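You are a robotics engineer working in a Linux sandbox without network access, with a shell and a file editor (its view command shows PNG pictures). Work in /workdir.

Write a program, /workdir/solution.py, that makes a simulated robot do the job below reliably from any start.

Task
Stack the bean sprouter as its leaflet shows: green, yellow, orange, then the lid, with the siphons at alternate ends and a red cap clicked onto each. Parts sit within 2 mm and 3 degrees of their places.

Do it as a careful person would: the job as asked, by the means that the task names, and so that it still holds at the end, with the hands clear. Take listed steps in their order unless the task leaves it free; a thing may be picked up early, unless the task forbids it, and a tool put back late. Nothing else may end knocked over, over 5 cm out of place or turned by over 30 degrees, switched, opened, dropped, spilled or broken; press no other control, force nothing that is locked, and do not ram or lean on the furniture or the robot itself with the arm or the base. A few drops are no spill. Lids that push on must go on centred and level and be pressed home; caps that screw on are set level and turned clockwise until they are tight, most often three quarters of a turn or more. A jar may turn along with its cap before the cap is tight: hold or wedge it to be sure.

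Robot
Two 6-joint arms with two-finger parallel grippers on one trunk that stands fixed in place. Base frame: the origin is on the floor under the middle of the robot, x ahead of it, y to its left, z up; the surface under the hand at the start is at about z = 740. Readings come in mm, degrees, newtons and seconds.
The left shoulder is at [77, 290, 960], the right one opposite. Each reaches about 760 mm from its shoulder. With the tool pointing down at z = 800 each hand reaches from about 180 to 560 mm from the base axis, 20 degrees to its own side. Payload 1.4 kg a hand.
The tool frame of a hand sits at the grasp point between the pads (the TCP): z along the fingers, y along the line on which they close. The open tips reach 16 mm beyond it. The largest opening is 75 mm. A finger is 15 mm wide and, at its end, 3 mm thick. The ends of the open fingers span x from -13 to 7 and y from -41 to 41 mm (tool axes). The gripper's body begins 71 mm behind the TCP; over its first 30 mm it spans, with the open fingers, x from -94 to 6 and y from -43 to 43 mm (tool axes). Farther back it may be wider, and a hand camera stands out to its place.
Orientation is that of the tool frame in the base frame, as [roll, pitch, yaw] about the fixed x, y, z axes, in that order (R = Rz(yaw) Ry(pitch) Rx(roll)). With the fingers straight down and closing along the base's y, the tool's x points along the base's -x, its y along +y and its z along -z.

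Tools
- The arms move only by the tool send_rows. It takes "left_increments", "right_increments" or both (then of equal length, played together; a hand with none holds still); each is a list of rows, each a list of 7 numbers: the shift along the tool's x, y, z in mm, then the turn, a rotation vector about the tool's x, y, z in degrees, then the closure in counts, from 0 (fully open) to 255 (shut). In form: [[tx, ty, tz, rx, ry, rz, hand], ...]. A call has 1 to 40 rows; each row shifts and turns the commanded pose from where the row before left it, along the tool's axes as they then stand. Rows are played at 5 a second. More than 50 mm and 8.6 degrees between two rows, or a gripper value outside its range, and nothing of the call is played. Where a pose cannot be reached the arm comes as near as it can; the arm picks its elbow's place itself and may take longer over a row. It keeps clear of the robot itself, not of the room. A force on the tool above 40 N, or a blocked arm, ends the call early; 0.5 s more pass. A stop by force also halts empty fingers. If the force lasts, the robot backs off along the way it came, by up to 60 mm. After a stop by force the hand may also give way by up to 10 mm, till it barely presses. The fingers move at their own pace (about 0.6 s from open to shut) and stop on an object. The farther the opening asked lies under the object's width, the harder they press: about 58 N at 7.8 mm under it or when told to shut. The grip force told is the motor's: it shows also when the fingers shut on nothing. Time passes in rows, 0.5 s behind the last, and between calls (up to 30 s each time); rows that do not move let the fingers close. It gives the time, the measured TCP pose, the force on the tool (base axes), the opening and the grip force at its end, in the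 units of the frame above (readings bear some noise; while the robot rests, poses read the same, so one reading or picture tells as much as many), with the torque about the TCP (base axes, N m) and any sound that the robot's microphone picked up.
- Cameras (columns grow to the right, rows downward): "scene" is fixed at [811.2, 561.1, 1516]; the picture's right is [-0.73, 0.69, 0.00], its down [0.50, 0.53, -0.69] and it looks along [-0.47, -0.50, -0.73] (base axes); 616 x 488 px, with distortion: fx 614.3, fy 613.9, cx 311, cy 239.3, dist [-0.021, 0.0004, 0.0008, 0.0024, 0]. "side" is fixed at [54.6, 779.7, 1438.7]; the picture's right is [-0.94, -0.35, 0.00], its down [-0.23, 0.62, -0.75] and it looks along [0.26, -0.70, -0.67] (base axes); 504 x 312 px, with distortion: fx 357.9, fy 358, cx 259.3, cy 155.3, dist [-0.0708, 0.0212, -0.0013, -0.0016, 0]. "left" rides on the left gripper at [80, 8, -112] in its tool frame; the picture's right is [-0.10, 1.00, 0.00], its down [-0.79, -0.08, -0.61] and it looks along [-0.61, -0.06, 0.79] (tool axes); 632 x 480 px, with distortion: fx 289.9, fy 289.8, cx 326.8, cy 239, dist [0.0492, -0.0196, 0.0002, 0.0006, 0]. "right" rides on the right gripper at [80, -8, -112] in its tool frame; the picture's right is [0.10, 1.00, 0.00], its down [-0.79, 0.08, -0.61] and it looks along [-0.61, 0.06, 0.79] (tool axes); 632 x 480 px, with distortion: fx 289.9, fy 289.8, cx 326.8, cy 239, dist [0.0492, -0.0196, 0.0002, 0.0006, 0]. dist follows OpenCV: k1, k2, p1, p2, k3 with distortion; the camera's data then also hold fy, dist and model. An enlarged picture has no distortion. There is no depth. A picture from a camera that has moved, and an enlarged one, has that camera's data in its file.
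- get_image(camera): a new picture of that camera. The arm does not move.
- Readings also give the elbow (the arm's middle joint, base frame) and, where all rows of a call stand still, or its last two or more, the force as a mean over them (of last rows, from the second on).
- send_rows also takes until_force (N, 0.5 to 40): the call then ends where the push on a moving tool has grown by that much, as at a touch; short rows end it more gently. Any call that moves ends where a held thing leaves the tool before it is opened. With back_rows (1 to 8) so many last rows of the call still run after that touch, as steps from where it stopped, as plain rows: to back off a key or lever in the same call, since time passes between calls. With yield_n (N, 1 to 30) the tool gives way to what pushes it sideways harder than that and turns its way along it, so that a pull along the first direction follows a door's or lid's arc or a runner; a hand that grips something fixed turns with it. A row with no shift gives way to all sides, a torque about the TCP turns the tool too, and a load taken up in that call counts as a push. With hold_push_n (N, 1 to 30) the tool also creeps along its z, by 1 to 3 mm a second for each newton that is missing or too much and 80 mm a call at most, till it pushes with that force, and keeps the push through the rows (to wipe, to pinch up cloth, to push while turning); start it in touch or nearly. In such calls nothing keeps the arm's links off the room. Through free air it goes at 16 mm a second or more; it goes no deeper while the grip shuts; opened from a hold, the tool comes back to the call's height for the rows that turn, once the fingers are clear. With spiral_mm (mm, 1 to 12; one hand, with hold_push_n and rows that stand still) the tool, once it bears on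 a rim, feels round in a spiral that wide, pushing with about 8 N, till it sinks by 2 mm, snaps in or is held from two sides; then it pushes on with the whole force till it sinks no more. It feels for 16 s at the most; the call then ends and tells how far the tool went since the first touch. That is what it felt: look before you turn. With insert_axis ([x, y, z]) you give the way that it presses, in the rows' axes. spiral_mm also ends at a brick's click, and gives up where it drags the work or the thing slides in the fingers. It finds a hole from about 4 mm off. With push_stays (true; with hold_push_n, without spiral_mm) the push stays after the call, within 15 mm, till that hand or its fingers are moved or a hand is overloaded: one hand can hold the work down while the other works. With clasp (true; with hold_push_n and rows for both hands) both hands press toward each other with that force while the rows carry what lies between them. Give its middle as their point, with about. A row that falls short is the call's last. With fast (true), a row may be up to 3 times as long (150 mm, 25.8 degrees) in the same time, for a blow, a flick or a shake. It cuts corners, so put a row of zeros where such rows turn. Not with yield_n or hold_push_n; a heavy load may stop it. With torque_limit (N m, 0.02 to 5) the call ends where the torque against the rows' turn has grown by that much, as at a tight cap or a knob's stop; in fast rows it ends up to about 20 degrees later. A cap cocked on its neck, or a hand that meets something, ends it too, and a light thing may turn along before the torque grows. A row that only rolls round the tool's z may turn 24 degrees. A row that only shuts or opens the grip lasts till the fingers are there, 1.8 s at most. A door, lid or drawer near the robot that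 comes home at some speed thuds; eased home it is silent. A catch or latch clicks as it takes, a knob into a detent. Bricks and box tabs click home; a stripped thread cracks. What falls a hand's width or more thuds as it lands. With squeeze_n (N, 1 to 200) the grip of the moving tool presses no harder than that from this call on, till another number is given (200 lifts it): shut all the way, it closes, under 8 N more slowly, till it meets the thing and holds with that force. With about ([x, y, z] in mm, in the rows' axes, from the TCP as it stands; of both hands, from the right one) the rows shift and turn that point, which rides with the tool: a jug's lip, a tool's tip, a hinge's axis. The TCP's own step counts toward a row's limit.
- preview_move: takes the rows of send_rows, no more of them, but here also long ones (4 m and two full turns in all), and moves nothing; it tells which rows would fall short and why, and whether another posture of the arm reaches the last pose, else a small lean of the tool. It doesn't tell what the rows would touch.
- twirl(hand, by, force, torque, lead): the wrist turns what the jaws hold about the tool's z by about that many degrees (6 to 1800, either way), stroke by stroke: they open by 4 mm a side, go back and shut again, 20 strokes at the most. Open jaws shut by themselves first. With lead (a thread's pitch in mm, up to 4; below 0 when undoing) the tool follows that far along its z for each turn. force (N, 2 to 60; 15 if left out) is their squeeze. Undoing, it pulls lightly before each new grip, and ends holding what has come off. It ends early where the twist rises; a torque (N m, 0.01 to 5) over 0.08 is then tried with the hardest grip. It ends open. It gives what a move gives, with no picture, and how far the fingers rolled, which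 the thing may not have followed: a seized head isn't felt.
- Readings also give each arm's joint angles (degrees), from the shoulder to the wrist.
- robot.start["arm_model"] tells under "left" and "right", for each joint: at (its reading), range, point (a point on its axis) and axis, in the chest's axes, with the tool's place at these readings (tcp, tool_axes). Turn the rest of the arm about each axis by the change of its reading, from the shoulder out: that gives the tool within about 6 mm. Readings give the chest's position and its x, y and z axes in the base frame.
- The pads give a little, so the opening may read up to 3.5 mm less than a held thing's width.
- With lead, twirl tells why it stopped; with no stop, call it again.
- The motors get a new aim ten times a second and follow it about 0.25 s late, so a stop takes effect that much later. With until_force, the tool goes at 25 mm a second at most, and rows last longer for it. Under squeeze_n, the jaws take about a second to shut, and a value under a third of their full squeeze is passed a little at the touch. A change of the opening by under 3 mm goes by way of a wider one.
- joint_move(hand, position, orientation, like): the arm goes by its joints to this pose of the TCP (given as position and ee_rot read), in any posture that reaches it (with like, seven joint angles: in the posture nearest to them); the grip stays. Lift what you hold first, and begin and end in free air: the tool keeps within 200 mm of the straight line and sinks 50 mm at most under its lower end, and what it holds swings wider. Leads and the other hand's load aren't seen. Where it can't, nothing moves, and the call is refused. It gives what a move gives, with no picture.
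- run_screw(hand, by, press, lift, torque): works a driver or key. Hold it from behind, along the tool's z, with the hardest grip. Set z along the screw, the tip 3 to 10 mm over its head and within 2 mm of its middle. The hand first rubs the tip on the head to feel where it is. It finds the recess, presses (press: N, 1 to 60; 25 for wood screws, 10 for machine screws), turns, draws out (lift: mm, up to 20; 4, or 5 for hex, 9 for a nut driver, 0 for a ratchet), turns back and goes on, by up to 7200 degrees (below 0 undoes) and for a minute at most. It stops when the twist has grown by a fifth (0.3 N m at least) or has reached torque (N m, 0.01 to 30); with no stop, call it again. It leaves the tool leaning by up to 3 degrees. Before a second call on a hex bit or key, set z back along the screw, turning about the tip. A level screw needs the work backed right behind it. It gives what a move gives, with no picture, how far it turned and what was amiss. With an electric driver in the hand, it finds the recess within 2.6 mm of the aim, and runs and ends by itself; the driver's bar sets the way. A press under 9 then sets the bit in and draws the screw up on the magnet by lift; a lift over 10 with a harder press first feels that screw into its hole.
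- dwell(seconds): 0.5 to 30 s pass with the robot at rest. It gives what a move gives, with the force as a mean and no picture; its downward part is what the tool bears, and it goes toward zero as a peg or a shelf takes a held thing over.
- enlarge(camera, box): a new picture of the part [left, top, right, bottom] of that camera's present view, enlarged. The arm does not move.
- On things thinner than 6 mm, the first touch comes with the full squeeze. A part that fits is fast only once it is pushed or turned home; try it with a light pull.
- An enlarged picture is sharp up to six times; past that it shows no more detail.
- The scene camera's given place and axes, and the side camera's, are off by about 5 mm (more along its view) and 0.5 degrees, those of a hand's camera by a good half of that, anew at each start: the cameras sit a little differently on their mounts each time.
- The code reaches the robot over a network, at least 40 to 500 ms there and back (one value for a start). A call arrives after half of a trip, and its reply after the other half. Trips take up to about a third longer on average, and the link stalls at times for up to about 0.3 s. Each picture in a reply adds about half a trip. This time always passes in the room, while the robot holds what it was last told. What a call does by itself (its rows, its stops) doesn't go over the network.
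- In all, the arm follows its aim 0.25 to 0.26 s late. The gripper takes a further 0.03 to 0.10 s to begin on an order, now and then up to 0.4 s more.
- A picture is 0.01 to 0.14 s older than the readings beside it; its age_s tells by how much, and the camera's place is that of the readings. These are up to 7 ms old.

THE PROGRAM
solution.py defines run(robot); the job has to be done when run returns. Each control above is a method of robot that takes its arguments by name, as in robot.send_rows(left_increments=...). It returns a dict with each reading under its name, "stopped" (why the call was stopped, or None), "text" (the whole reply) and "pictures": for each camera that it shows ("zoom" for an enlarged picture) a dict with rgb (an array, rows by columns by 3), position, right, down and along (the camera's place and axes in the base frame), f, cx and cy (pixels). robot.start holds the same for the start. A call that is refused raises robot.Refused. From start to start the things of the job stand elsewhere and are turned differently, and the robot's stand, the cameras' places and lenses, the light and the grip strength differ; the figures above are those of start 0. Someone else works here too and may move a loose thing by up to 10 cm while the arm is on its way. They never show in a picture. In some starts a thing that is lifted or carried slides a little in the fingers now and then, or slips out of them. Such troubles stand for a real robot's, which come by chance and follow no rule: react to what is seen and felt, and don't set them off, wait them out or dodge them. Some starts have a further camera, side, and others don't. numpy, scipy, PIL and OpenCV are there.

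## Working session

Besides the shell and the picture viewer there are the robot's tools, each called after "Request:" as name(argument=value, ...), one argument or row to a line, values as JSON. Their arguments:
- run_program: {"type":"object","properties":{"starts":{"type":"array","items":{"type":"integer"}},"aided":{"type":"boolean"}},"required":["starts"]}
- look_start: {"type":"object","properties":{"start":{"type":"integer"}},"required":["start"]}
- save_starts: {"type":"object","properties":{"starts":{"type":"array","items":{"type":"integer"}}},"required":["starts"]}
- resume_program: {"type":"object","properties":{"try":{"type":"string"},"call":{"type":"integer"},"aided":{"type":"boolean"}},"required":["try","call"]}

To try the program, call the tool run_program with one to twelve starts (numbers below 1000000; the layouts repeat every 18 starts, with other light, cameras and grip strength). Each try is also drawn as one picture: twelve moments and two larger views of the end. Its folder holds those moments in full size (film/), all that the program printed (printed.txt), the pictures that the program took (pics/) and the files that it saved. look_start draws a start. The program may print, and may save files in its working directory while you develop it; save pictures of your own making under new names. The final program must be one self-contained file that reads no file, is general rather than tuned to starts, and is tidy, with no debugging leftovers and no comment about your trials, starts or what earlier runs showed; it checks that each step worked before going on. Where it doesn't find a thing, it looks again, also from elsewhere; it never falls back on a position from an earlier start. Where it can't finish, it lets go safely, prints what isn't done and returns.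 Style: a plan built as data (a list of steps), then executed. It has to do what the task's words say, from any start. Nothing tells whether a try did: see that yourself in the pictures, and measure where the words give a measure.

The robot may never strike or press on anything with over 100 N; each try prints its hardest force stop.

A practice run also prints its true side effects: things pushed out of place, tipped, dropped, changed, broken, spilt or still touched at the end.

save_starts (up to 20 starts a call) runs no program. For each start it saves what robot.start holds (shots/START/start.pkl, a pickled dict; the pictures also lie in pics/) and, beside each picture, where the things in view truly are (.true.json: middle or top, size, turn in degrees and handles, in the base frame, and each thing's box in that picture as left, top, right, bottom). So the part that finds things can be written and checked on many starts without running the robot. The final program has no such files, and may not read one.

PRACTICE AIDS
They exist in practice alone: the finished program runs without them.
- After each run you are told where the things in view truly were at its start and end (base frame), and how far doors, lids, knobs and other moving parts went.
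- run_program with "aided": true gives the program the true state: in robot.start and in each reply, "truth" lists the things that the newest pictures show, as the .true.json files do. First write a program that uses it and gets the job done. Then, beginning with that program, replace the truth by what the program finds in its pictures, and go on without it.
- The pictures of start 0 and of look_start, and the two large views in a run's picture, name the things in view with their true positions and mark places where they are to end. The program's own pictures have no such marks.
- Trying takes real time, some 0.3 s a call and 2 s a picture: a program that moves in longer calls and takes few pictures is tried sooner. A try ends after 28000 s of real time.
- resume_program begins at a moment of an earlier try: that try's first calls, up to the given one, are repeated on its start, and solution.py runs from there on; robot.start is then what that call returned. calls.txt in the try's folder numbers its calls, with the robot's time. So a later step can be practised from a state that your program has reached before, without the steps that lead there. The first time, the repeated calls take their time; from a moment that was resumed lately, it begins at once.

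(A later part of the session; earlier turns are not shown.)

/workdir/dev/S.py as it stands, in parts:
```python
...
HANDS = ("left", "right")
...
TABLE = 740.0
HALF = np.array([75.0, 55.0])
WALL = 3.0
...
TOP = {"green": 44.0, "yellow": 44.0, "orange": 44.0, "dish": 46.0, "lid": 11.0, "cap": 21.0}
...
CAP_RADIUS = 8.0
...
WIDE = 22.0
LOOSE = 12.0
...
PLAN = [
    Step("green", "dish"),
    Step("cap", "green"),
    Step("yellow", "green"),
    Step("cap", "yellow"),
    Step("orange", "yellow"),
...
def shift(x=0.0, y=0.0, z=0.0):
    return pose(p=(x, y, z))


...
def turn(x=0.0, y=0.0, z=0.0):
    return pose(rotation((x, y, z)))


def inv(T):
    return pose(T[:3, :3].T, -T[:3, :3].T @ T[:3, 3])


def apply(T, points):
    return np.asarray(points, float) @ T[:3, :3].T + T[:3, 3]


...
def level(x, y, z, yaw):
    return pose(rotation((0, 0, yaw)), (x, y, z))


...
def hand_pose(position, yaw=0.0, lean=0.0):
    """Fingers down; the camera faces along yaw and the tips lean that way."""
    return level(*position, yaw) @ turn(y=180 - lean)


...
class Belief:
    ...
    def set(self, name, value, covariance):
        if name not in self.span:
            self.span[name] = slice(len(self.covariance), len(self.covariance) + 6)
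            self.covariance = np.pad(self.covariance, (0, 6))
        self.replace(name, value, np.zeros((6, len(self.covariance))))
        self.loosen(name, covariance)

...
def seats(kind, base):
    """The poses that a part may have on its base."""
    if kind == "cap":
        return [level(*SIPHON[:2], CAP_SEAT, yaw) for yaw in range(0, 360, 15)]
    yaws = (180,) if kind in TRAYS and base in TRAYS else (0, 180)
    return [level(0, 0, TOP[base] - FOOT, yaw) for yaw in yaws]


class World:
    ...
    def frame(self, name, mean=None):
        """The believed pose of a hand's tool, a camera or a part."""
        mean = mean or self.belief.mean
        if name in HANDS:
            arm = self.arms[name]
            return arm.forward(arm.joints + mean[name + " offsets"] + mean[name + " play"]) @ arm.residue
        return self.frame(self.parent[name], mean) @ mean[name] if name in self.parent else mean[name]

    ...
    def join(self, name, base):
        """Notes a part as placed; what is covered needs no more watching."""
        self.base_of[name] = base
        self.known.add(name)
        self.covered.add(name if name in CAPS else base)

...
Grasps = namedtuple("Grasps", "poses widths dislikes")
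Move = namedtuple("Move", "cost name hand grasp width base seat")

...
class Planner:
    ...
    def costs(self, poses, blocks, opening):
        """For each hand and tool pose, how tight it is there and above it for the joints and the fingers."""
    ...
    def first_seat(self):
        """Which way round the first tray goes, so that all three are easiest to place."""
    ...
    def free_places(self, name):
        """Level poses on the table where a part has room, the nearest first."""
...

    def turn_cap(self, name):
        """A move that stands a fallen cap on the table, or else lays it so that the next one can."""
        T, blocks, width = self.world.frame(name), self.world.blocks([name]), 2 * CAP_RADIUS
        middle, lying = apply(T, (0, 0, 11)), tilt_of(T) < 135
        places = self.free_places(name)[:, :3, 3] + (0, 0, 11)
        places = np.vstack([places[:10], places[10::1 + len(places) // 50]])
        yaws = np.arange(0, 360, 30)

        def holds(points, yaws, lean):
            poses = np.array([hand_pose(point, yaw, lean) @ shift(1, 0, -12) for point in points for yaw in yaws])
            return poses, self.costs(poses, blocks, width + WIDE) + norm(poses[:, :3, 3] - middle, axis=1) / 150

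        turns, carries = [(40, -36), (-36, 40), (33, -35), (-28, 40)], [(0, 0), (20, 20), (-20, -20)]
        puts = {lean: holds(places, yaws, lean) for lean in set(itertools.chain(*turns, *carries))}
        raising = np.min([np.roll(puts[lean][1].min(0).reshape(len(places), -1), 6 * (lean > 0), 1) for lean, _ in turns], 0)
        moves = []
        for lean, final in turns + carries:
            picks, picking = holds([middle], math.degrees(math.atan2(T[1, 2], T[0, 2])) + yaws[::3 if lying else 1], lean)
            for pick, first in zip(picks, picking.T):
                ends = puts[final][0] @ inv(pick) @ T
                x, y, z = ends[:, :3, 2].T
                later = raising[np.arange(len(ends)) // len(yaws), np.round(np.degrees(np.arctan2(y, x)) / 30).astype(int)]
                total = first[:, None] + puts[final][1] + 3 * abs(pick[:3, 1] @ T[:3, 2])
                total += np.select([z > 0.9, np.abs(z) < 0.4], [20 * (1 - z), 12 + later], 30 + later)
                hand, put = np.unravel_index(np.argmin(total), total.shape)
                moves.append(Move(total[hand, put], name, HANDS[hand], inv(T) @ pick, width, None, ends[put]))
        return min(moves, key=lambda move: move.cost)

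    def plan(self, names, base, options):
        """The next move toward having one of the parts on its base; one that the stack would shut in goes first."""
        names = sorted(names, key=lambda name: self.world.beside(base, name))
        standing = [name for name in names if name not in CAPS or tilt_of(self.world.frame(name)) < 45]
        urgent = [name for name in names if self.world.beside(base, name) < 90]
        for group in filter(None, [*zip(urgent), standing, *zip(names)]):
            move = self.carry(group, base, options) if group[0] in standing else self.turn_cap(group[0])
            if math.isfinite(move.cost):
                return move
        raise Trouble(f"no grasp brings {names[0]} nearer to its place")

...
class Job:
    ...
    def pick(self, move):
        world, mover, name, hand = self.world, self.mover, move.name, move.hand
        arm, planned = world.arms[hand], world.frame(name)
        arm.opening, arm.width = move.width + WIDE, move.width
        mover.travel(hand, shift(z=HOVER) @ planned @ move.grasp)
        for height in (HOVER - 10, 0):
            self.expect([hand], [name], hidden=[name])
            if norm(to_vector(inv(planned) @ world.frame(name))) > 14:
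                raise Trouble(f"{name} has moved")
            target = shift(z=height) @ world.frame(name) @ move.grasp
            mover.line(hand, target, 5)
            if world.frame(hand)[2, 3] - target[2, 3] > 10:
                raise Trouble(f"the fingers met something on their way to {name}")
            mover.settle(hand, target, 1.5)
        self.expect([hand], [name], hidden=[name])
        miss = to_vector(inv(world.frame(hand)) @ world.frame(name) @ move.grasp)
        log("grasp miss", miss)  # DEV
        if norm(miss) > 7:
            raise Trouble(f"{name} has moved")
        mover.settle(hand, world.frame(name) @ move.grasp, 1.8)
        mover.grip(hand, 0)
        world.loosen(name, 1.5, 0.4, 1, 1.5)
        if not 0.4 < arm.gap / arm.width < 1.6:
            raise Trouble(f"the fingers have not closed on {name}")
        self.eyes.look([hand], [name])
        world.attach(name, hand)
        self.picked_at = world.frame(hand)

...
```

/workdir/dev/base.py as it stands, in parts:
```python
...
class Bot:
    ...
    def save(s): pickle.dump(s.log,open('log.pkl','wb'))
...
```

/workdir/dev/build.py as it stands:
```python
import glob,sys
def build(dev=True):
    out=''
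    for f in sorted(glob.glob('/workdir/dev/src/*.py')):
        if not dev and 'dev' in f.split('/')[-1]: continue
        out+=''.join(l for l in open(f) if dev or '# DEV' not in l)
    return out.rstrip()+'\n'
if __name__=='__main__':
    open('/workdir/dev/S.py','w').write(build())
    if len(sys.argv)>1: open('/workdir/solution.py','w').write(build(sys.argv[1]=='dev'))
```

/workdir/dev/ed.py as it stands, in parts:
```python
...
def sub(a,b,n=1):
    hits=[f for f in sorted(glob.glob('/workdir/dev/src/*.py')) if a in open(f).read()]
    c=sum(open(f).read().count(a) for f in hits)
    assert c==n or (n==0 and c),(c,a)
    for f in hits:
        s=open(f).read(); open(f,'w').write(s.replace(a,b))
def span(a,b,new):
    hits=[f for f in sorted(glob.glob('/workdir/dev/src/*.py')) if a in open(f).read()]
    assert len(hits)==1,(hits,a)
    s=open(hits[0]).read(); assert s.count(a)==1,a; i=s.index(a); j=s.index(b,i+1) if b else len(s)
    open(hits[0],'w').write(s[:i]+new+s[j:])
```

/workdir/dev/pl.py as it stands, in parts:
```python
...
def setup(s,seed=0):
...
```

```bash
cd /workdir; cat dev/src/30_arm.py; ls runs/031_start3015 runs/031_start3015/film
```

```text
# ------------------------------------------------------ arms and their shapes

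class Arm:
    """One arm: a turning base, three pitching joints, a wrist swing and the tool's roll."""

    def __init__(self, start, hand):
        model = start["arm_model"][hand]
        chest = pose(np.array(start["chest axes"]).T, start["chest position"])
        self.moving = [i for i, (low, high) in enumerate(model["range"]) if high > low]
        self.at = np.array(model["at"])[self.moving]
        self.limits = np.array(model["range"])[self.moving]
        self.points = apply(chest, np.array(model["point"])[self.moving])
        self.axes = unit(np.array(model["axis"])[self.moving] @ chest[:3, :3].T)
        self.home = chest @ pose(Rotation.from_matrix(np.array(model["tool_axes"]).T).as_matrix(), model["tcp"])
        self.base = self.points[0]
        wrist = self.points[5] + self.axes[5] * ((self.points[4] - self.points[5]) @ self.axes[5])
        self.wrist = apply(inv(self.home), wrist)
        self.shoulder = np.array([norm(self.points[1, :2] - self.base[:2]), self.points[1, 2]])
        self.links = norm(np.diff(np.vstack([self.points[1:4], wrist]), axis=0), axis=1)
        swing = np.cross(self.home[:3, 2], self.axes[1]) @ self.axes[4]
        self.signs = np.sign([self.axes[0, 2], 1, 1, 1, swing, self.axes[5] @ self.home[:3, 2]])
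        self.zero = self.at - self.signs * self.solve(self.home)[0]
        self.hand, self.opening, self.width = hand, OPEN, 0.0
        self.read(start)

    def read(self, reply):
        R = Rotation.from_euler("xyz", reply[self.hand + "_ee_rot"], degrees=True).as_matrix()
        self.reading, self.gap = pose(R, reply[self.hand + "_position"]), reply[self.hand + "_finger_gap"]
        self.joints = self.inverse(self.reading)
        self.residue = inv(self.forward(self.joints)) @ self.reading

    def forward(self, joints):
        T = np.eye(4)
        for axis, point, angle in zip(self.axes, self.points, joints - self.at):
            R = rotation(axis * angle)
            T = T @ pose(R, point - R @ point)
        return T @ self.home

    def solve(self, T):
        """For one or many poses: the links' angles, and the places of the joints and of the wrist motor's end."""
        up = np.array([0.0, 0.0, 1.0])
        wrist = T[..., :3, :3] @ self.wrist + T[..., :3, 3]
        out = unit((wrist - self.base) * (1, 1, 0))
        across, along = np.cross(up, out), T[..., :3, 2]
        swing = np.sum(along * across, -1)
        last = unit(along - swing[..., None] * across)
        shoulder = self.base * (1, 1, 0) + out * self.shoulder[0] + up * self.shoulder[1]
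        knuckle = wrist - self.links[2] * last
        span = knuckle - shoulder
        a, b, c = self.links[0], self.links[1], norm(span, axis=-1)
        bend = np.arccos(np.clip((c * c - a * a - b * b) / (2 * a * b), -1, 1))
        upper = np.arctan2(np.sum(span * out, -1), span[..., 2]) - np.arctan2(b * np.sin(bend), a + b * np.cos(bend))
        pitch = np.arctan2(np.sum(last * out, -1), last[..., 2]) % (2 * np.pi)
        roll = np.arctan2(np.sum(T[..., :3, 0] * across, -1), np.sum(T[..., :3, 1] * across, -1))
        angles = [np.arctan2(out[..., 1], out[..., 0]), upper, bend, pitch - upper - bend, np.arcsin(swing), roll]
        elbow = shoulder + a * (out * np.sin(upper)[..., None] + up * np.cos(upper)[..., None])
        motor = wrist + WRIST_MOTOR * np.cross(last, across)
        return np.degrees(np.stack(angles, -1)), np.stack([shoulder, elbow, knuckle, wrist, motor], -2)

    def inverse(self, T):
        return self.zero + self.signs * self.solve(T)[0]

    def bent(self, T, offsets):
        """Where the tool at T gets when each joint is turned by its offset."""
        joints = self.inverse(T)
        return self.forward(joints + offsets) @ inv(self.forward(joints)) @ T

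    def margin(self, T, offsets):
        """Degrees left to the nearest joint limit, with the elbow kept a little bent."""
        joints = self.inverse(T) - offsets
        return np.minimum(joints - self.limits[:, 0] - (0, 0, 16, 0, 0, 0), self.limits[:, 1] - joints).min(-1)

    def balls(self, poses, gap):
        """Balls (x, y, z, radius) that cover the hand and the arm at each of the poses."""
        poses = np.reshape(poses, (-1, 4, 4))
        shoulder, elbow, knuckle, wrist, motor = self.solve(poses)[1].transpose(1, 0, 2)
        links = [a + (b - a) * s for a, b in ((shoulder, elbow), (elbow, knuckle), (wrist, motor)) for s in (0.4, 0.7, 1)]
        links = np.dstack([np.stack(links, 1), np.tile([45, 45, 55, 45, 50, 55, 38, 38, 38], (len(poses), 1))])
        return np.hstack([place_balls(poses, hand_balls(gap)), links])

    def arc(self, A, B):
        """Poses from A to B that swing about the base and turn the hand the way its joint allows."""
        ends = []
        for T in (A, B):
            x, y, z = apply(T, self.wrist) - self.base
            bearing = math.degrees(math.atan2(y, x))
            yaw = math.degrees(math.atan2(-T[0, 1], T[1, 1]))
            ends.append((np.array([bearing, math.hypot(x, y), z, bearing + wrap(yaw - bearing)]), turn(z=-yaw) @ T))
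        (a, rest_a), (b, rest_b) = ends
        turning = max(abs(b[3] - a[3]), norm(rotvec(inv(rest_a) @ rest_b)))
        poses = []
        for s in np.linspace(0, 1, 2 + int(max(norm(B[:3, 3] - A[:3, 3]) / 25, turning / 6)))[1:]:
            bearing, radius, z, yaw = a + (b - a) * s
            R = (turn(z=yaw) @ between(rest_a, rest_b, s))[:3, :3]
            poses.append(pose(R, self.base + apply(turn(z=bearing), (radius, 0, z)) - R @ self.wrist))
        return poses


def hand_balls(gap):
    """Balls that cover the hand, for one gap of the fingers or for each of many."""
    finger = [(x, y, z, r) for z, xs, y, r in ((13, (3, -5), 2, 3), (4, (2, -5, -12), 3, 4),
                                               (-8, (1, -11, -22), 4.5, 5.5), (-24, (-2, -17, -32), 8, 9),
                                               (-48, (-8, -32, -58), 13, 17), (-62, (-84,), 12, 17)) for x in xs]
    body = [(x, y, -80, 25) for x in (-10, -44, -78) for y in (-30, 30)]
    body += [(-44, 0, -125, 36), (-44, 0, -175, 58), (10, 0, -120, 14), (48, 0, -120, 14), (88, 0, -122, 26)]
    balls = np.vstack([finger, np.multiply(finger, (1, -1, 1, 1)), body])
    opening = np.outer(np.repeat((0.5, -0.5, 0), (len(finger), len(finger), len(body))), (0, 1, 0, 0))
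    return balls + np.multiply.outer(gap, opening)


def part_balls(kind):
    if kind == "cap":
        return np.array([(0, 0, z, CAP_RADIUS + 1) for z in (7, 14)], float)
    grid = itertools.product(np.linspace(-1, 1, 9) * HALF[0], np.linspace(-1, 1, 7) * HALF[1], (0, TOP[kind]), [0])
    return np.array([ball for ball in grid if ball[2] == 0 or (np.abs(ball[:2]) == HALF).any()])


def lowest(kind, T):
    if kind == "cap":
        return min(T[2, 3] + height * T[2, 2] - radius * norm(T[2, :2]) for radius, height in CAP_PROFILE)
    return apply(T, corners(kind))[:, 2].min()


def place_balls(poses, balls):
    centres = balls[..., :3] @ poses[:, :3, :3].transpose(0, 2, 1) + poses[:, None, :3, 3]
    return np.dstack([centres, np.broadcast_to(balls[..., 3], centres.shape[:2])])


def part_blocks(kind, T, solid=False):
    """A part as blocks, each a pose with half sizes."""
    (x, y), top = HALF, TOP[kind]
    if kind == "cap":
        blocks = [((0, 0, top / 2), (CAP_RADIUS - 1, CAP_RADIUS - 1, top / 2))]
    elif kind == "lid":
        blocks = [((0, 0, top / 2), (x, y, top / 2)), ((0, 0, HANDLE[2] / 2), (*HANDLE[:2], HANDLE[2] / 2))]
    elif solid:
        blocks = [((0, 0, top / 2), (x, y, top / 2))]
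    else:
        blocks = [((0, 0, FLOOR[kind] / 2), (x, y, FLOOR[kind] / 2))]
        for side in (-1, 1):
            blocks += [((side * (x - WALL / 2), 0, top / 2), (WALL / 2, y, top / 2)),
                       ((0, side * (y - WALL / 2), top / 2), (x, WALL / 2, top / 2))]
    return [(T @ shift(*centre), np.array(half)) for centre, half in blocks]


def clearance(balls, blocks):
    """The least distance from each set of balls to the blocks."""
    least = np.full(balls.shape[:-2], 1e3)
    for T, half in blocks:
        beyond = np.abs(apply(inv(T), balls[..., :3])) - half
        distance = norm(np.maximum(beyond, 0), axis=-1) + np.minimum(beyond.max(-1), 0)
        least = np.minimum(least, (distance - balls[..., 3]).min(-1))
    return least


def ball_clearance(balls, others):
    others = others.reshape(-1, 4)
    distance = cdist(balls.reshape(-1, 4)[:, :3], others[:, :3]) - others[:, 3]
    return (distance.min(1).reshape(balls.shape[:-1]) - balls[..., 3]).min(-1)


def in_sight(eye, points, blocks, balls):
    """Which of the points no block or ball hides from the eye."""
    way = unit(points - eye)
    length = norm(points - eye, axis=1) - 3
    nearest = np.clip(way @ (balls[:, :3] - eye).T, 0, length[:, None])
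    clear = (norm(eye + nearest[..., None] * way[:, None] - balls[:, :3], axis=2) > balls[:, 3] + 2).all(1)
    for T, half in blocks:
        origin, slope = apply(inv(T), eye), way @ T[:3, :3] + 1e-9
        low, high = (-half - origin) / slope, (half - origin) / slope
        enter, leave = np.minimum(low, high).max(1), np.maximum(low, high).min(1)
        clear &= (enter > leave) | (enter > length) | (leave < 0)
    return clear

runs/031_start3015:
calls.txt
film
film.png
fits
log.txt
pics
printed.txt
solution.py

runs/031_start3015/film:
00_0s.png
01_39s.png
02_89s.png
03_167s.png
04_249s.png
05_377s.png
06_465s.png
07_533s.png
08_639s.png
09_767s.png
10_862s.png
11_960s.png
```

View /workdir/runs/031_start3015/film/11_960s.png

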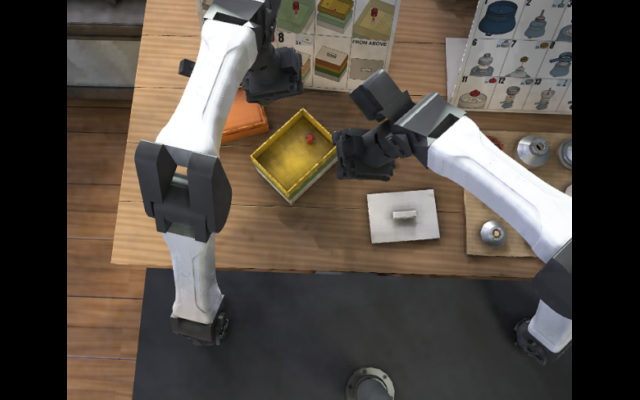

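```bash
cd /workdir/runs; for d in 02[2-9]_* 03*; do [ -f $d/log.txt ] || continue; grep -B1 "has left the fingers" $d/log.txt | grep -q . || continue; echo -n "$d: "; awk '/FUMBLE/{f=NR} /has left the fingers/{ if(NR-f>3) {sub(/.*PRINT /,""); sub(/ has left.*/,""); printf "%s | ", $0} }' $d/log.txt; echo; done; ls -d 02[2-9]_* 03* | wc -l
```

```text
022_start10: cap onto yellow: cap 3 | 
023_start6: green onto dish: green | 
024_start13: topple cap 1 | cap onto green: cap 2 | cap onto yellow: cap 1 | 
025_start10: cap onto yellow: cap 1 | 
026_start0: orange onto yellow: orange | 
026_start11: cap onto green: cap 1 | lid onto orange: lid | 
028_start30: cap onto yellow: cap 3 | 
028_start34: lid onto orange: lid | 
029_start42: yellow onto green: yellow | 
031_start2000: 
031_start2001: 
031_start2004: 
031_start2009: 
031_start3006: 
031_start3011: 
031_start3015: cap onto yellow: cap 1 | cap onto yellow: cap 1 | 
031_start3018: 
64
```

```bash
cd /workdir/dev; python3 - <<'EOF'
from PIL import Image
import glob
ims=[Image.open(sorted(glob.glob(f'/workdir/runs/031_start{s}/film/*.png'))[-1]) for s in (3011,3018,2004,2000)]
W,H=ims[0].size
o=Image.new('RGB',(2*W,2*H))
for i,m in enumerate(ims): o.paste(m,((i%2)*W,(i//2)*H))
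o.save('/workdir/pics/a.png')
EOF
```

```text
(no output)
```

View /workdir/pics/a.png

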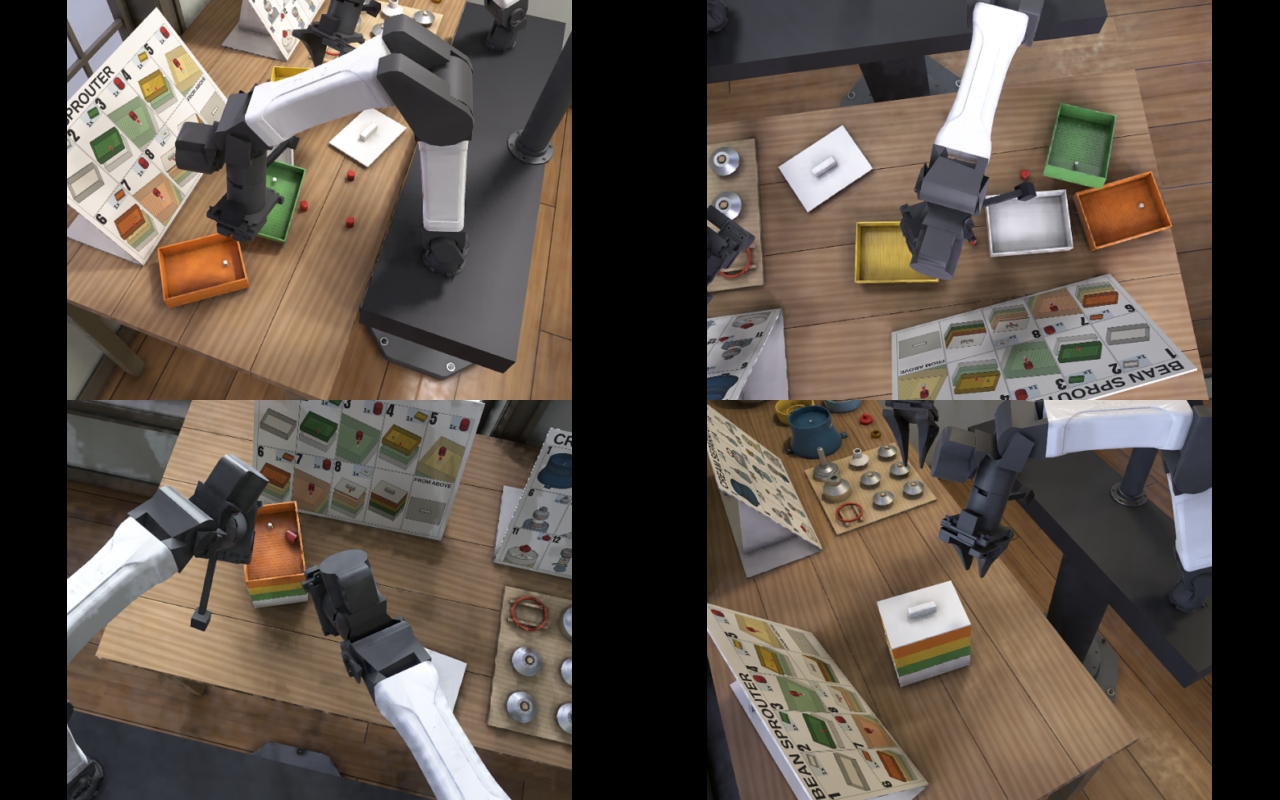

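```bash
cd /workdir/dev; cat pl.py util.py ed.py near.py; W=330 ./lg 31_2004 | grep -E "rests|PRINT|leaflet|stack" | tail -22 | cut -c1-330 | awk '!s[substr($0,5)]++'; for s in 3011 3018; do ./lg 31_$s | grep -E "FUMBLE|PRINT" | head -3; sed -n 36,48p ../runs/031_start$s/calls.txt | cut -c1-60; done
```

```text
# offline planning through the whole job
from util import *
from multiprocessing import Pool
EXTRA={7:(777,44,-89),1:(695,-36,-96),2:(805,164,-78),6:(775,-13,-89),14:(751,188,-83)}
def setup(s,seed=0):
    st,th=start(s); w=World(st); rng=np.random.default_rng(seed)
    for k,v in th.items():
        if k=='cap':
            for n,T in zip(CAPS,v): w.belief.set(n,T,0.0); w.known.add(n)
        elif k=='leaflet': w.leaflet=level(v[0,3],v[1,3],TABLE,yaw_of(v)+90)@shift(-98,0,0)
        else: w.belief.set(k,v,0.0); w.known.add(k)
    if s in EXTRA: x,y,a=EXTRA[s]; w.leaflet=level(x,y,TABLE,a+90)@shift(-98,0,0)
    if seed:
        for h in HANDS: w.belief.mean[h+' offsets']=rng.normal(size=6)*(1,.7,.7,2.5,1.5,1.5)
    p=Planner(w); p.note_ground(); return st,w,p
def sim(a):
    s,seed=a; st,w,p=setup(s,seed); out=f'{s}/{seed}:'; t0=time.time()
    if w.known!=set(PARTS): return out+' missing'
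    for step in PLAN:
        names=[n for n in PARTS if kind_of(n)==step.part and n not in w.base_of]
        for k in range(4):
            try: m=p.plan(names,step.base,[p.first_seat()] if step.base=='dish' else seats(step.part,step.base))
            except Trouble as e: return out+f' FAIL {step.part}'
            out+=f' {m.name[0]}{m.hand[0].upper()}{m.cost:.1f}'+('' if m.base else '>')
            w.belief.mean[m.name]=w.frame(m.base)@m.seat if m.base else m.seat
            if m.base: w.join(m.name,m.base); break
        else: return out+' LOOP'
    return out+f' {time.time()-t0:.0f}s'
if __name__=='__main__':
    seeds=[int(a) for a in sys.argv[1:]]
    with Pool(2) as P:
        for r in P.imap(sim,[(s,k) for s in range(18) for k in seeds]): print(r)
import sys; sys.path.insert(0,'/workdir/dev')
import pickle, json, glob, time
from S import *
import base
np.set_printoptions(precision=2,suppress=True,linewidth=200)
def draw(v,k=1,im=None):
    if im is None: im=cv2.resize(v.rgb.astype(np.uint8),None,fx=k,fy=k,interpolation=cv2.INTER_CUBIC)
    px,n,o,hit,free=v.debug[:5]
    for p,h,f in zip(px,hit,free):
        if f: cv2.circle(im,tuple(((p+.5)*k-.5).round().astype(int)),1,(0,255,255) if h else (255,0,255),-1)
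    return im
def mont(ims,n,f='pics/a.png',sc=1):
    h=max(i.shape[0] for i in ims); w=max(i.shape[1] for i in ims)
    M=np.zeros((h*((len(ims)+n-1)//n),w*n,3),np.uint8)
    for k,i in enumerate(ims): M[k//n*h:k//n*h+i.shape[0],k%n*w:k%n*w+i.shape[1]]=i
    cv2.imwrite('/workdir/'+f,cv2.resize(M,None,fx=sc,fy=sc,interpolation=cv2.INTER_AREA)[...,::-1])
def loadpic(f):
    p=json.load(open(f.replace('.png','.json'))); p['rgb']=cv2.imread(f)[...,::-1].copy(); return p
NAMES={'green seed tray':'green','yellow seed tray':'yellow','orange seed tray':'orange','sprouter drip dish':'dish','sprouter lid':'lid','siphon cap':'cap','sprouter leaflet':'leaflet'}
def start(s):
    st=pickle.load(open(f'/workdir/shots/{s}/start.pkl','rb')); th={}
    for f in glob.glob(f'/workdir/shots/{s}/pics/*.true.json'):
        for t in json.load(open(f))['things']: th[(t['name'],tuple(t['centre']))]=t
    return st,things(th.values())
def things(ts):
    out={'cap':[]}
    for t in ts:
        k=NAMES.get(t['name']); T=level(*t['centre'][:2],t['foot_top_z'][0],t['yaw'])
        if k=='cap': out[k].append(T)
        elif k: out[k]=T
    return out
def rundir(r): a,b=r.split('_'); return f'/workdir/runs/{int(a):03d}_start{b}'
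def loadfit(run,n):
    d=rundir(run); meta,hid,args,f,tr=pickle.load(open(f'{d}/fits/{n}.pkl','rb'))
    v=View.__new__(View); v.__dict__.update(meta); v.rgb=cv2.imread(d+'/'+meta['file'])[...,::-1].astype(np.float32); v.hidden=cv2.imdecode(hid,0); v.tones={}
    if len(args)==8 and isinstance(args[7],bool): args=args[:7]+((args[7],False),)
    return v,args,Fit(*f),tr
import glob
def sub(a,b,n=1):
    hits=[f for f in sorted(glob.glob('/workdir/dev/src/*.py')) if a in open(f).read()]
    c=sum(open(f).read().count(a) for f in hits)
    assert c==n or (n==0 and c),(c,a)
    for f in hits:
        s=open(f).read(); open(f,'w').write(s.replace(a,b))
def span(a,b,new):
    hits=[f for f in sorted(glob.glob('/workdir/dev/src/*.py')) if a in open(f).read()]
    assert len(hits)==1,(hits,a)
    s=open(hits[0]).read(); assert s.count(a)==1,a; i=s.index(a); j=s.index(b,i+1) if b else len(s)
    open(hits[0],'w').write(s[:i]+new+s[j:])
# can a cap beside the full stack be fetched?
from pl import *
def sim(s):
    st,w,p=setup(s); out=[]
    if w.leaflet is None: w.leaflet=level(w.frame('dish')[0,3]+170,150,TABLE,0)
    for step,n in zip(PLAN[:5],('green','cap 1','yellow','cap 2','orange')):
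        w.belief.mean[n]=w.frame(step.base)@(p.first_seat() if step.base=='dish' else seats(step.part,step.base)[0]); w.join(n,step.base)
    D=w.frame('dish')
    for d in DS:
        row=''
        for x,y in ((75+d,0),(0,55+d),(-75-d,0),(0,-55-d)):
            w.belief.mean['cap 3']=D@shift(x,y)
            try: m=p.plan(['cap 3'],'orange',seats('cap','orange')); row+='+'
            except Trouble: row+='.'
        out.append(row)
    return s,D[:2,3].round(),out
DS=[int(a) for a in sys.argv[1:]]
if __name__=='__main__':
    with Pool(2) as P: R=P.map(sim,range(18))
    print({d:sum(r[2][i].count('+') for r in R) for i,d in enumerate(DS)},'of 72')
    for r in R[:8]: print(*r)
224 stack green [0.7 0.5] t[1 1] e[-0.3 -0.5]
326 stack green [0.5 0.3] t[1 0] e[-0.5 0.3] yellow [0.8 0.5] t[1 0] e[-0.2 0.5]
394 stack green [0.6 0.3] t[1 0] e[-0.4 0.3] yellow [0.9 0.4] t[2 0] e[-1.1 0.4]
447 stack green [0.5 0.2] t[1 0] e[-0.5 0.2] yellow [0.4 0.2] t[1 0] e[-0.6 0.2] orange [0.4 0.6] t[1 0] e[-0.6 0.6]
473 PRINT cap onto orange: cap 2 has left the fingers
478 cap rests [(90 66 [0.88 0.82 0.14 0.1]) (90 66 [0.88 0.81 0.14 0.09]) (90 -114 [0.79 0.65 0.22 0.16]) (90 -114 [0.79 0.65 0.22 0.15])] true [561 70 870] 156 tilt 89 err [8.9 -3.6 0.7]
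480 PRINT cap onto orange: no grasp brings cap 2 nearer to its place
564 PRINT Giving up: too many attempts
568 PRINT Not done: cap onto orange
568 PRINT Not done: lid onto orange
36 FUMBLE 21 30
36 PRINT green onto dish: green has left the fingers
36 39.1 s send_rows
37 40.5 s send_rows
38 41.8 s send_rows
39 42.0 s get_image
40 43.5 s get_image
41 45.0 s get_image
42 45.9 s enlarge
43 46.3 s enlarge
44 46.6 s enlarge
45 47.0 s enlarge
46 48.0 s get_image
47 48.8 s get_image
48 50.0 s enlarge
41 FUMBLE 16 32
41 PRINT green onto dish: green has left the fingers
159 PRINT green onto dish: can't find green
36 50.1 s send_rows
37 50.7 s get_image
38 51.5 s enlarge
39 52.5 s preview_move
40 53.0 s preview_move
41 57.2 s send_rows
42 58.8 s send_rows
43 60.4 s send_rows
44 60.8 s get_image
45 62.7 s get_image
46 64.5 s get_image
47 66.0 s get_image
48 67.2 s get_image
```

```bash
cd /workdir/dev; W=200 ./lg 31_2004 473 480 '  rows' | grep -E "orange|cap sup 0.[789]|cap sup 1" | head -30; ./lg 31_2004 | grep leaflet | head -5
```

```text
473 PRINT cap onto orange: cap 2 has left the fingers
474 fit#1025 left orange sup 0.67 seen 0.65 sur 1 sc 1.9 d [-0.9 1.8 -2.8 0.3 0.4 0.4] true [534 100 872] 21 tilt 0 err [7.6 -3 -2.6]
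474 fit#1026 left orange sup 0.67 seen 0.65 sur 0.2 sc 1.9 d [0 -0.1 -0.1 0 0 0] true [534 100 872] 21 tilt 0 err [9 -4.3 0]
474 fit#1027 left orange sup 0.67 seen 0.65 sur 0.3 sc 1.9 d [0 0 -0.1 0 0.2 -0.1] true [534 100 872] 21 tilt 0 err [9 -4.2 0.1]
475 fit#1031 left cap sup 0.88 seen 1.00 sur 1.8 sc 8.1 d [-1.6 -2.4 1.6 -21.2 -0.1 0] true [561 70 870] 156 tilt 89 err [8.9 -3.6 0.7]
475 fit#1032 left cap sup 0.89 seen 1.00 sur 1.8 sc 8.1 d [-1.5 4.6 2.5 23.7 -0.2 0] true [561 70 870] 156 tilt 89 err [8.9 -3.6 0.7]
475 fit#1035 left cap sup 0.74 seen 1.00 sur 2.2 sc 8.2 d [-2.1 -5.4 0.6 -21.2 0 0] true [561 70 870] 156 tilt 89 err [8.3 -4 1.2]
475 fit#1036 left cap sup 0.74 seen 1.00 sur 2.2 sc 8.2 d [-2.1 3.1 -0.4 23.7 0 0] true [561 70 870] 156 tilt 89 err [8.2 -4 1.2]
478 fit#1038 left cap sup 0.88 seen 1.00 sur 0.4 sc 8.1 d [-0.2 0.3 0.1 0 -0.1 0] true [561 70 870] 156 tilt 89 err [8.7 -3.4 1]
478 fit#1039 scene cap sup 0.78 seen 1.00 sur 0.4 sc 3.8 d [0.5 0.1 -0.5 -0.5 0 0] true [561 70 870] 156 tilt 89 err [8.5 -4 0.2]
478 fit#1041 side cap sup 0.75 seen 0.20 sur 0.1 sc 2.4 d [0 -0.6 0 -3.4 0 0] true [561 70 870] 156 tilt 89 err [8.9 -3.6 0.7]
478 fit#1042 left cap sup 0.88 seen 1.00 sur 0.3 sc 8.1 d [-0.3 0.3 0.1 0 -0.1 0] true [561 70 870] 156 tilt 89 err [8.7 -3.4 1]
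478 fit#1043 scene cap sup 0.79 seen 1.00 sur 0.2 sc 3.8 d [1.3 -0.2 -0.2 -0.5 0 0] true [561 70 870] 156 tilt 89 err [8.9 -3.9 -0.6]
478 fit#1045 side cap sup 0.80 seen 0.20 sur 0.2 sc 2.4 d [0 -0.8 0 -4.4 0 0] true [561 70 870] 156 tilt 89 err [9 -3.7 0.7]
478 fit#1046 left cap sup 0.79 seen 1.00 sur 0.6 sc 8.2 d [-0.7 -0.6 -0.3 -0.1 0.1 0] true [561 70 870] 156 tilt 89 err [7.8 -3.5 1.8]
478 fit#1049 side cap sup 0.79 seen 0.19 sur 0.2 sc 2.3 d [0 -0.1 2.7 -3.7 0 0] true [561 70 870] 156 tilt 89 err [7.7 -6.7 1.2]
478 fit#1050 left cap sup 0.79 seen 1.00 sur 0.6 sc 8.2 d [-0.6 -0.5 -0.3 0 0.1 0] true [561 70 870] 156 tilt 89 err [7.9 -3.5 1.8]
478 fit#1053 side cap sup 0.84 seen 0.19 sur 0.2 sc 2.3 d [0 -0.1 2.9 -4.1 0 0] true [561 70 870] 156 tilt 89 err [7.7 -6.8 1.2]
478 fit#1054 left cap sup 0.88 seen 1.00 sur 0.3 sc 8.1 d [-0.3 0.3 0.1 0 -0.1 0] true [561 70 870] 156 tilt 89 err [8.7 -3.4 1]
478 fit#1055 scene cap sup 0.79 seen 1.00 sur 0.2 sc 3.8 d [1.3 -0.2 -0.2 -0.5 0 0] true [561 70 870] 156 tilt 89 err [8.9 -3.9 -0.6]
478 fit#1057 side cap sup 0.80 seen 0.20 sur 0.2 sc 2.4 d [0 -0.8 0 -4.4 0 0] true [561 70 870] 156 tilt 89 err [9 -3.7 0.7]
478 fit#1058 left cap sup 0.88 seen 1.00 sur 0.4 sc 8.1 d [-0.2 0.3 0.1 0 -0.1 0] true [561 70 870] 156 tilt 89 err [8.7 -3.4 1]
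478 fit#1059 scene cap sup 0.78 seen 1.00 sur 0.4 sc 3.8 d [0.5 0.1 -0.5 -0.5 0 0] true [561 70 870] 156 tilt 89 err [8.5 -4 0.2]
478 fit#1061 side cap sup 0.75 seen 0.20 sur 0.1 sc 2.4 d [0 -0.6 0 -3.4 0 0] true [561 70 870] 156 tilt 89 err [8.9 -3.6 0.7]
478 fit#1062 left cap sup 0.79 seen 1.00 sur 0.6 sc 8.2 d [-0.6 -0.5 -0.3 0 0.1 0] true [561 70 870] 156 tilt 89 err [7.9 -3.5 1.8]
478 fit#1065 side cap sup 0.84 seen 0.19 sur 0.2 sc 2.3 d [0 -0.1 2.9 -4.1 0 0] true [561 70 870] 156 tilt 89 err [7.7 -6.8 1.2]
478 fit#1066 left cap sup 0.79 seen 1.00 sur 0.6 sc 8.2 d [-0.7 -0.6 -0.3 -0.1 0.1 0] true [561 70 870] 156 tilt 89 err [7.8 -3.5 1.8]
478 fit#1069 side cap sup 0.79 seen 0.19 sur 0.2 sc 2.3 d [0 -0.1 2.7 -3.7 0 0] true [561 70 870] 156 tilt 89 err [7.7 -6.7 1.2]
478 fit#1070 left cap sup 0.88 seen 1.00 sur 0.3 sc 8.1 d [-0.3 0.3 0.1 0 -0.1 0] true [561 70 870] 156 tilt 89 err [8.7 -3.4 1]
479 fit#1071 right orange sup 0.62 seen 1.00 sur 0.9 sc 0.6 d [2.9 -1.4 -0.2 0.1 0 -0.3] true [534 100 872] 21 tilt 0 err [12.2 -4.6 0]
7 leaflet scene 0.97 [679.7 -12]
11 leaflet side 0.65 [682 46]
13 leaflet left 0.35 [690.9 -219]
16 leaflet right 0.41 [719.3 195.1]
20 leaflet scene 0.97 [687.8 -15.8]
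```

```bash
cd /workdir/dev; cat > tight.py <<'EOF'
# can a cap lying against a wall be fetched?
from pl import *
def sim(a):
    s,k=a
    st,w,p=setup(s); rng=np.random.default_rng(100*s+k)
    if w.leaflet is None: w.leaflet=level(w.frame('dish')[0,3]+170,150,TABLE,0)
    for step,n in zip(PLAN[:5],('green','cap 1','yellow','cap 2','orange')):
        w.belief.mean[n]=w.frame(step.base)@(p.first_seat() if step.base=='dish' else seats(step.part,step.base)[0]); w.join(n,step.base)
    inside=k%2==0; yaw=rng.uniform(0,360); ax=int(rng.random()<0.6); sg=rng.choice((-1,1))
    c,sn=abs(math.cos(math.radians(yaw))),abs(math.sin(math.radians(yaw)))
    ext=np.array([10.5*c+8*sn,10.5*sn+8*c]); gap=rng.uniform(0,6)
    lim=HALF-WALL-ext-gap if inside else HALF+ext+gap
    xy=rng.uniform(-1,1,2)*lim; xy[ax]=sg*lim[ax]
    B=w.frame('orange')@shift(z=11) if inside else w.frame('dish')
    w.belief.mean['cap 3']=B@level(*xy,8,yaw)@turn(y=90)@shift(z=-10.5); out=''
    for _ in range(5):
        try: m=p.plan(['cap 3'],'orange',seats('cap','orange'))
        except Trouble: return inside,False,f'{s} {xy.round()} {yaw%90:.0f} {out}'
        out+=f' {m.cost:.0f}'
        if m.base: return inside,True,out
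        w.belief.mean['cap 3']=m.seat
    return inside,False,out+' LOOP'
if __name__=='__main__':
    with Pool(2) as P: R=P.map(sim,[(s,k) for s in range(18) for k in range(4)])
    for i in (True,False):
        print('inside' if i else 'outside',sum(r[1] for r in R if r[0]==i),'of',sum(r[0]==i for r in R)); print('  ',' |'.join(r[2] for r in R if r[0]==i and not r[1])[:900]); print('  ok',' |'.join(r[2] for r in R if r[0]==i and r[1])[:300])
EOF
python3 build.py; time python3 tight.py
```

```text
inside 6 of 36
   0 [ 37. -39.] 49  |1 [ 56. -39.] 31  |1 [ 21. -37.] 58  |2 [-58.   4.] 53  |2 [-22. -35.] 35  |3 [30. 37.] 61  |4 [-59. -26.] 72  |4 [ 61. -37.] 5  |5 [-57.  24.] 24  |5 [-0. 36.] 50  |6 [28. 35.] 77  |6 [59. 13.] 8  |7 [ 50. -38.] 2  |7 [  5. -34.] 44  |8 [-47. -34.] 33  |9 [-58.   7.] 73  |10 [ 59. -26.] 8  |10 [-18.  37.] 47  |11 [-35. -39.] 70  |11 [ -7. -40.] 16  |12 [-20.  39.] 28  |12 [43. 40.] 17  |13 [ 16. -39.] 61  |14 [-53.  14.] 39  |14 [-44.  40.] 74  |15 [-27.  37.] 21  |15 [13. 38.] 53  |16 [58. 23.] 30  |17 [-57.  28.] 32  |17 [-39.  38.] 63 
  ok  18 3 4 | 18 2 3 | 19 2 2 | 17 2 3 | 18 2 2 | 17 2 8
outside 4 of 36
   0 [-92. -11.] 4  |0 [-74. -71.] 31  |1 [-38. -70.] 70  |2 [33. 67.] 87  |2 [-32.  68.] 11  |3 [ 72. -73.] 54  |3 [ 55. -69.] 77  |4 [75. 73.] 70  |4 [ 92. -27.] 64  |5 [-89.  66.] 89  |5 [ 73. -70.] 58  |6 [69. 73.] 27  |7 [-90.  54.] 76  |8 [ 80. -70.] 29  |8 [ 31. -70.] 16  |9 [-90. -47.] 80  |9 [ 93. -37.] 46  |10 [-79.  73.] 41  |10 [ 46. -72.] 68  |11 [ -4. -73.] 50  |11 [85.  3.] 82  |12 [ 4. 69.] 70  |13 [87. 51.] 11  |13 [14. 70.] 58  |14 [ 12. -71.] 1  |14 [ 30. -70.] 50  |15 [ 93. -37.] 58  |15 [-93.  -5.] 62  |16 [-88. -25.] 82  |16 [16. 74.] 35  |17 [52. 69.] 55  |17 [-44.  69.] 58 
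  ok  5 8 | 35 16 4 3 | 35 14 3 9 | 35 15 4 3
real	0m50.880s
user	1m31.554s
sys	0m0.197s
```

```bash
cd /workdir/dev; cp -r src src_ctx7; python3 - <<'EOF'
from ed import *
span('    def turn_cap(self, name):','    def plan(self','''    def turn_cap(self, name):
        """A move that stands a fallen cap on the table, or else lays it so that the next one can."""
        T, blocks = self.world.frame(name), self.world.blocks([name])
        middle, axis = apply(T, (0, 0, 11)), T[:3, 2]
        places = self.free_places(name)[:, :3, 3] + (0, 0, 11)
        places = np.vstack([places[:10], places[10::1 + len(places) // 50]])
        yaws = np.arange(0, 360, 30)

        def holds(points, yaws, lean):
            return np.array([hand_pose(point, yaw, lean) @ shift(1, 0, -12) for point in points for yaw in yaws])

        turns, carries = [(40, -36), (-36, 40), (33, -35), (-28, 40)], [(lean, lean) for lean in (0, 20, -20, 33, 50)]
        puts = {lean: holds(places, yaws, lean) for lean in set(itertools.chain(*turns, *carries))}
        putting = {lean: self.costs(poses, blocks, 2 * CAP_RADIUS + WIDE) + norm(poses[:, :3, 3] - middle, axis=1) / 150
                   for lean, poses in puts.items()}
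        raising = np.min([np.roll(putting[lean].min(0).reshape(len(places), -1), 6 * (lean > 0), 1) for lean, _ in turns], 0)
        moves = []
        for (lean, final), spare in itertools.product(turns + carries, (WIDE, LOOSE)):
            picks = holds([middle], math.degrees(math.atan2(axis[1], axis[0])) + yaws, lean)
            askew = np.minimum(np.abs(picks[:, :3, 1] @ axis), 1)
            widths = TOP["cap"] * askew + 2 * CAP_RADIUS * np.sqrt(1 - askew ** 2)
            picking = self.costs(picks, blocks, widths + spare) + widths - 2 * CAP_RADIUS + (WIDE - spare) / 4
            for pick, width, first in zip(picks, widths, picking.T):
                ends = puts[final] @ inv(pick) @ T
                x, y, z = ends[:, :3, 2].T
                later = raising[np.arange(len(ends)) // len(yaws), np.round(np.degrees(np.arctan2(y, x)) / 30).astype(int)]
                total = first[:, None] + putting[final]
                total += np.select([z > 0.9, np.abs(z) < 0.4], [20 * (1 - z), 12 + later], 30 + later)
                hand, put = np.unravel_index(np.argmin(total), total.shape)
                moves.append(Move(total[hand, put], name, HANDS[hand], inv(T) @ pick, width, None, ends[put], spare))
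        return min(moves, key=lambda move: move.cost)

''')
sub('Move = namedtuple("Move", "cost name hand grasp width base seat")','Move = namedtuple("Move", "cost name hand grasp width base seat spare", defaults=[WIDE])')
sub('arm.opening, arm.width = move.width + WIDE, move.width','arm.opening, arm.width = move.width + move.spare, move.width')
EOF
python3 build.py; time python3 tight.py
```

```text
inside 24 of 36
   1 [ 56. -39.] 31  |2 [-58.   4.] 53  |2 [-22. -35.] 35  |4 [ 61. -37.] 5  |6 [28. 35.] 77  |6 [59. 13.] 8  |7 [  5. -34.] 44  |8 [-47. -34.] 33  |11 [-35. -39.] 70  |11 [ -7. -40.] 16  |12 [-20.  39.] 28  |12 [43. 40.] 17 
  ok  27 2 8 | 18 3 4 | 29 3 4 | 29 2 2 | 18 2 3 | 27 2 3 | 28 2 7 | 32 2 2 | 23 2 3 | 19 2 2 | 17 2 3 | 27 2 8 | 23 2 7 2 | 33 2 2 | 27 2 2 | 18 2 2 | 30 2 2 | 26 2 8 2 | 27 2 2 | 29 2 4 | 26 2 3 | 17 2 8 | 28 2 2 | 28 2 2
outside 12 of 36
   0 [-92. -11.] 4  |0 [-74. -71.] 31  |1 [-38. -70.] 70  |2 [33. 67.] 87  |2 [-32.  68.] 11  |3 [ 72. -73.] 54  |3 [ 55. -69.] 77  |4 [ 92. -27.] 64  |5 [ 73. -70.] 58  |8 [ 80. -70.] 29  |8 [ 31. -70.] 16  |9 [-90. -47.] 80  |10 [ 46. -72.] 68  |11 [ -4. -73.] 50  |11 [85.  3.] 82  |12 [ 4. 69.] 70  |13 [87. 51.] 11  |13 [14. 70.] 58  |14 [ 12. -71.] 1  |14 [ 30. -70.] 50  |15 [ 93. -37.] 58  |16 [-88. -25.] 82  |17 [52. 69.] 55  |17 [-44.  69.] 58 
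  ok  5 8 | 16 3 3 | 25 2 2 | 25 2 7 | 18 3 3 | 25 3 10 | 16 2 7 | 29 3 7 2 | 27 2 3 | 35 15 4 3 | 26 3 3 | 30 2 2
real	1m7.906s
user	2m11.506s
sys	0m0.501s
```

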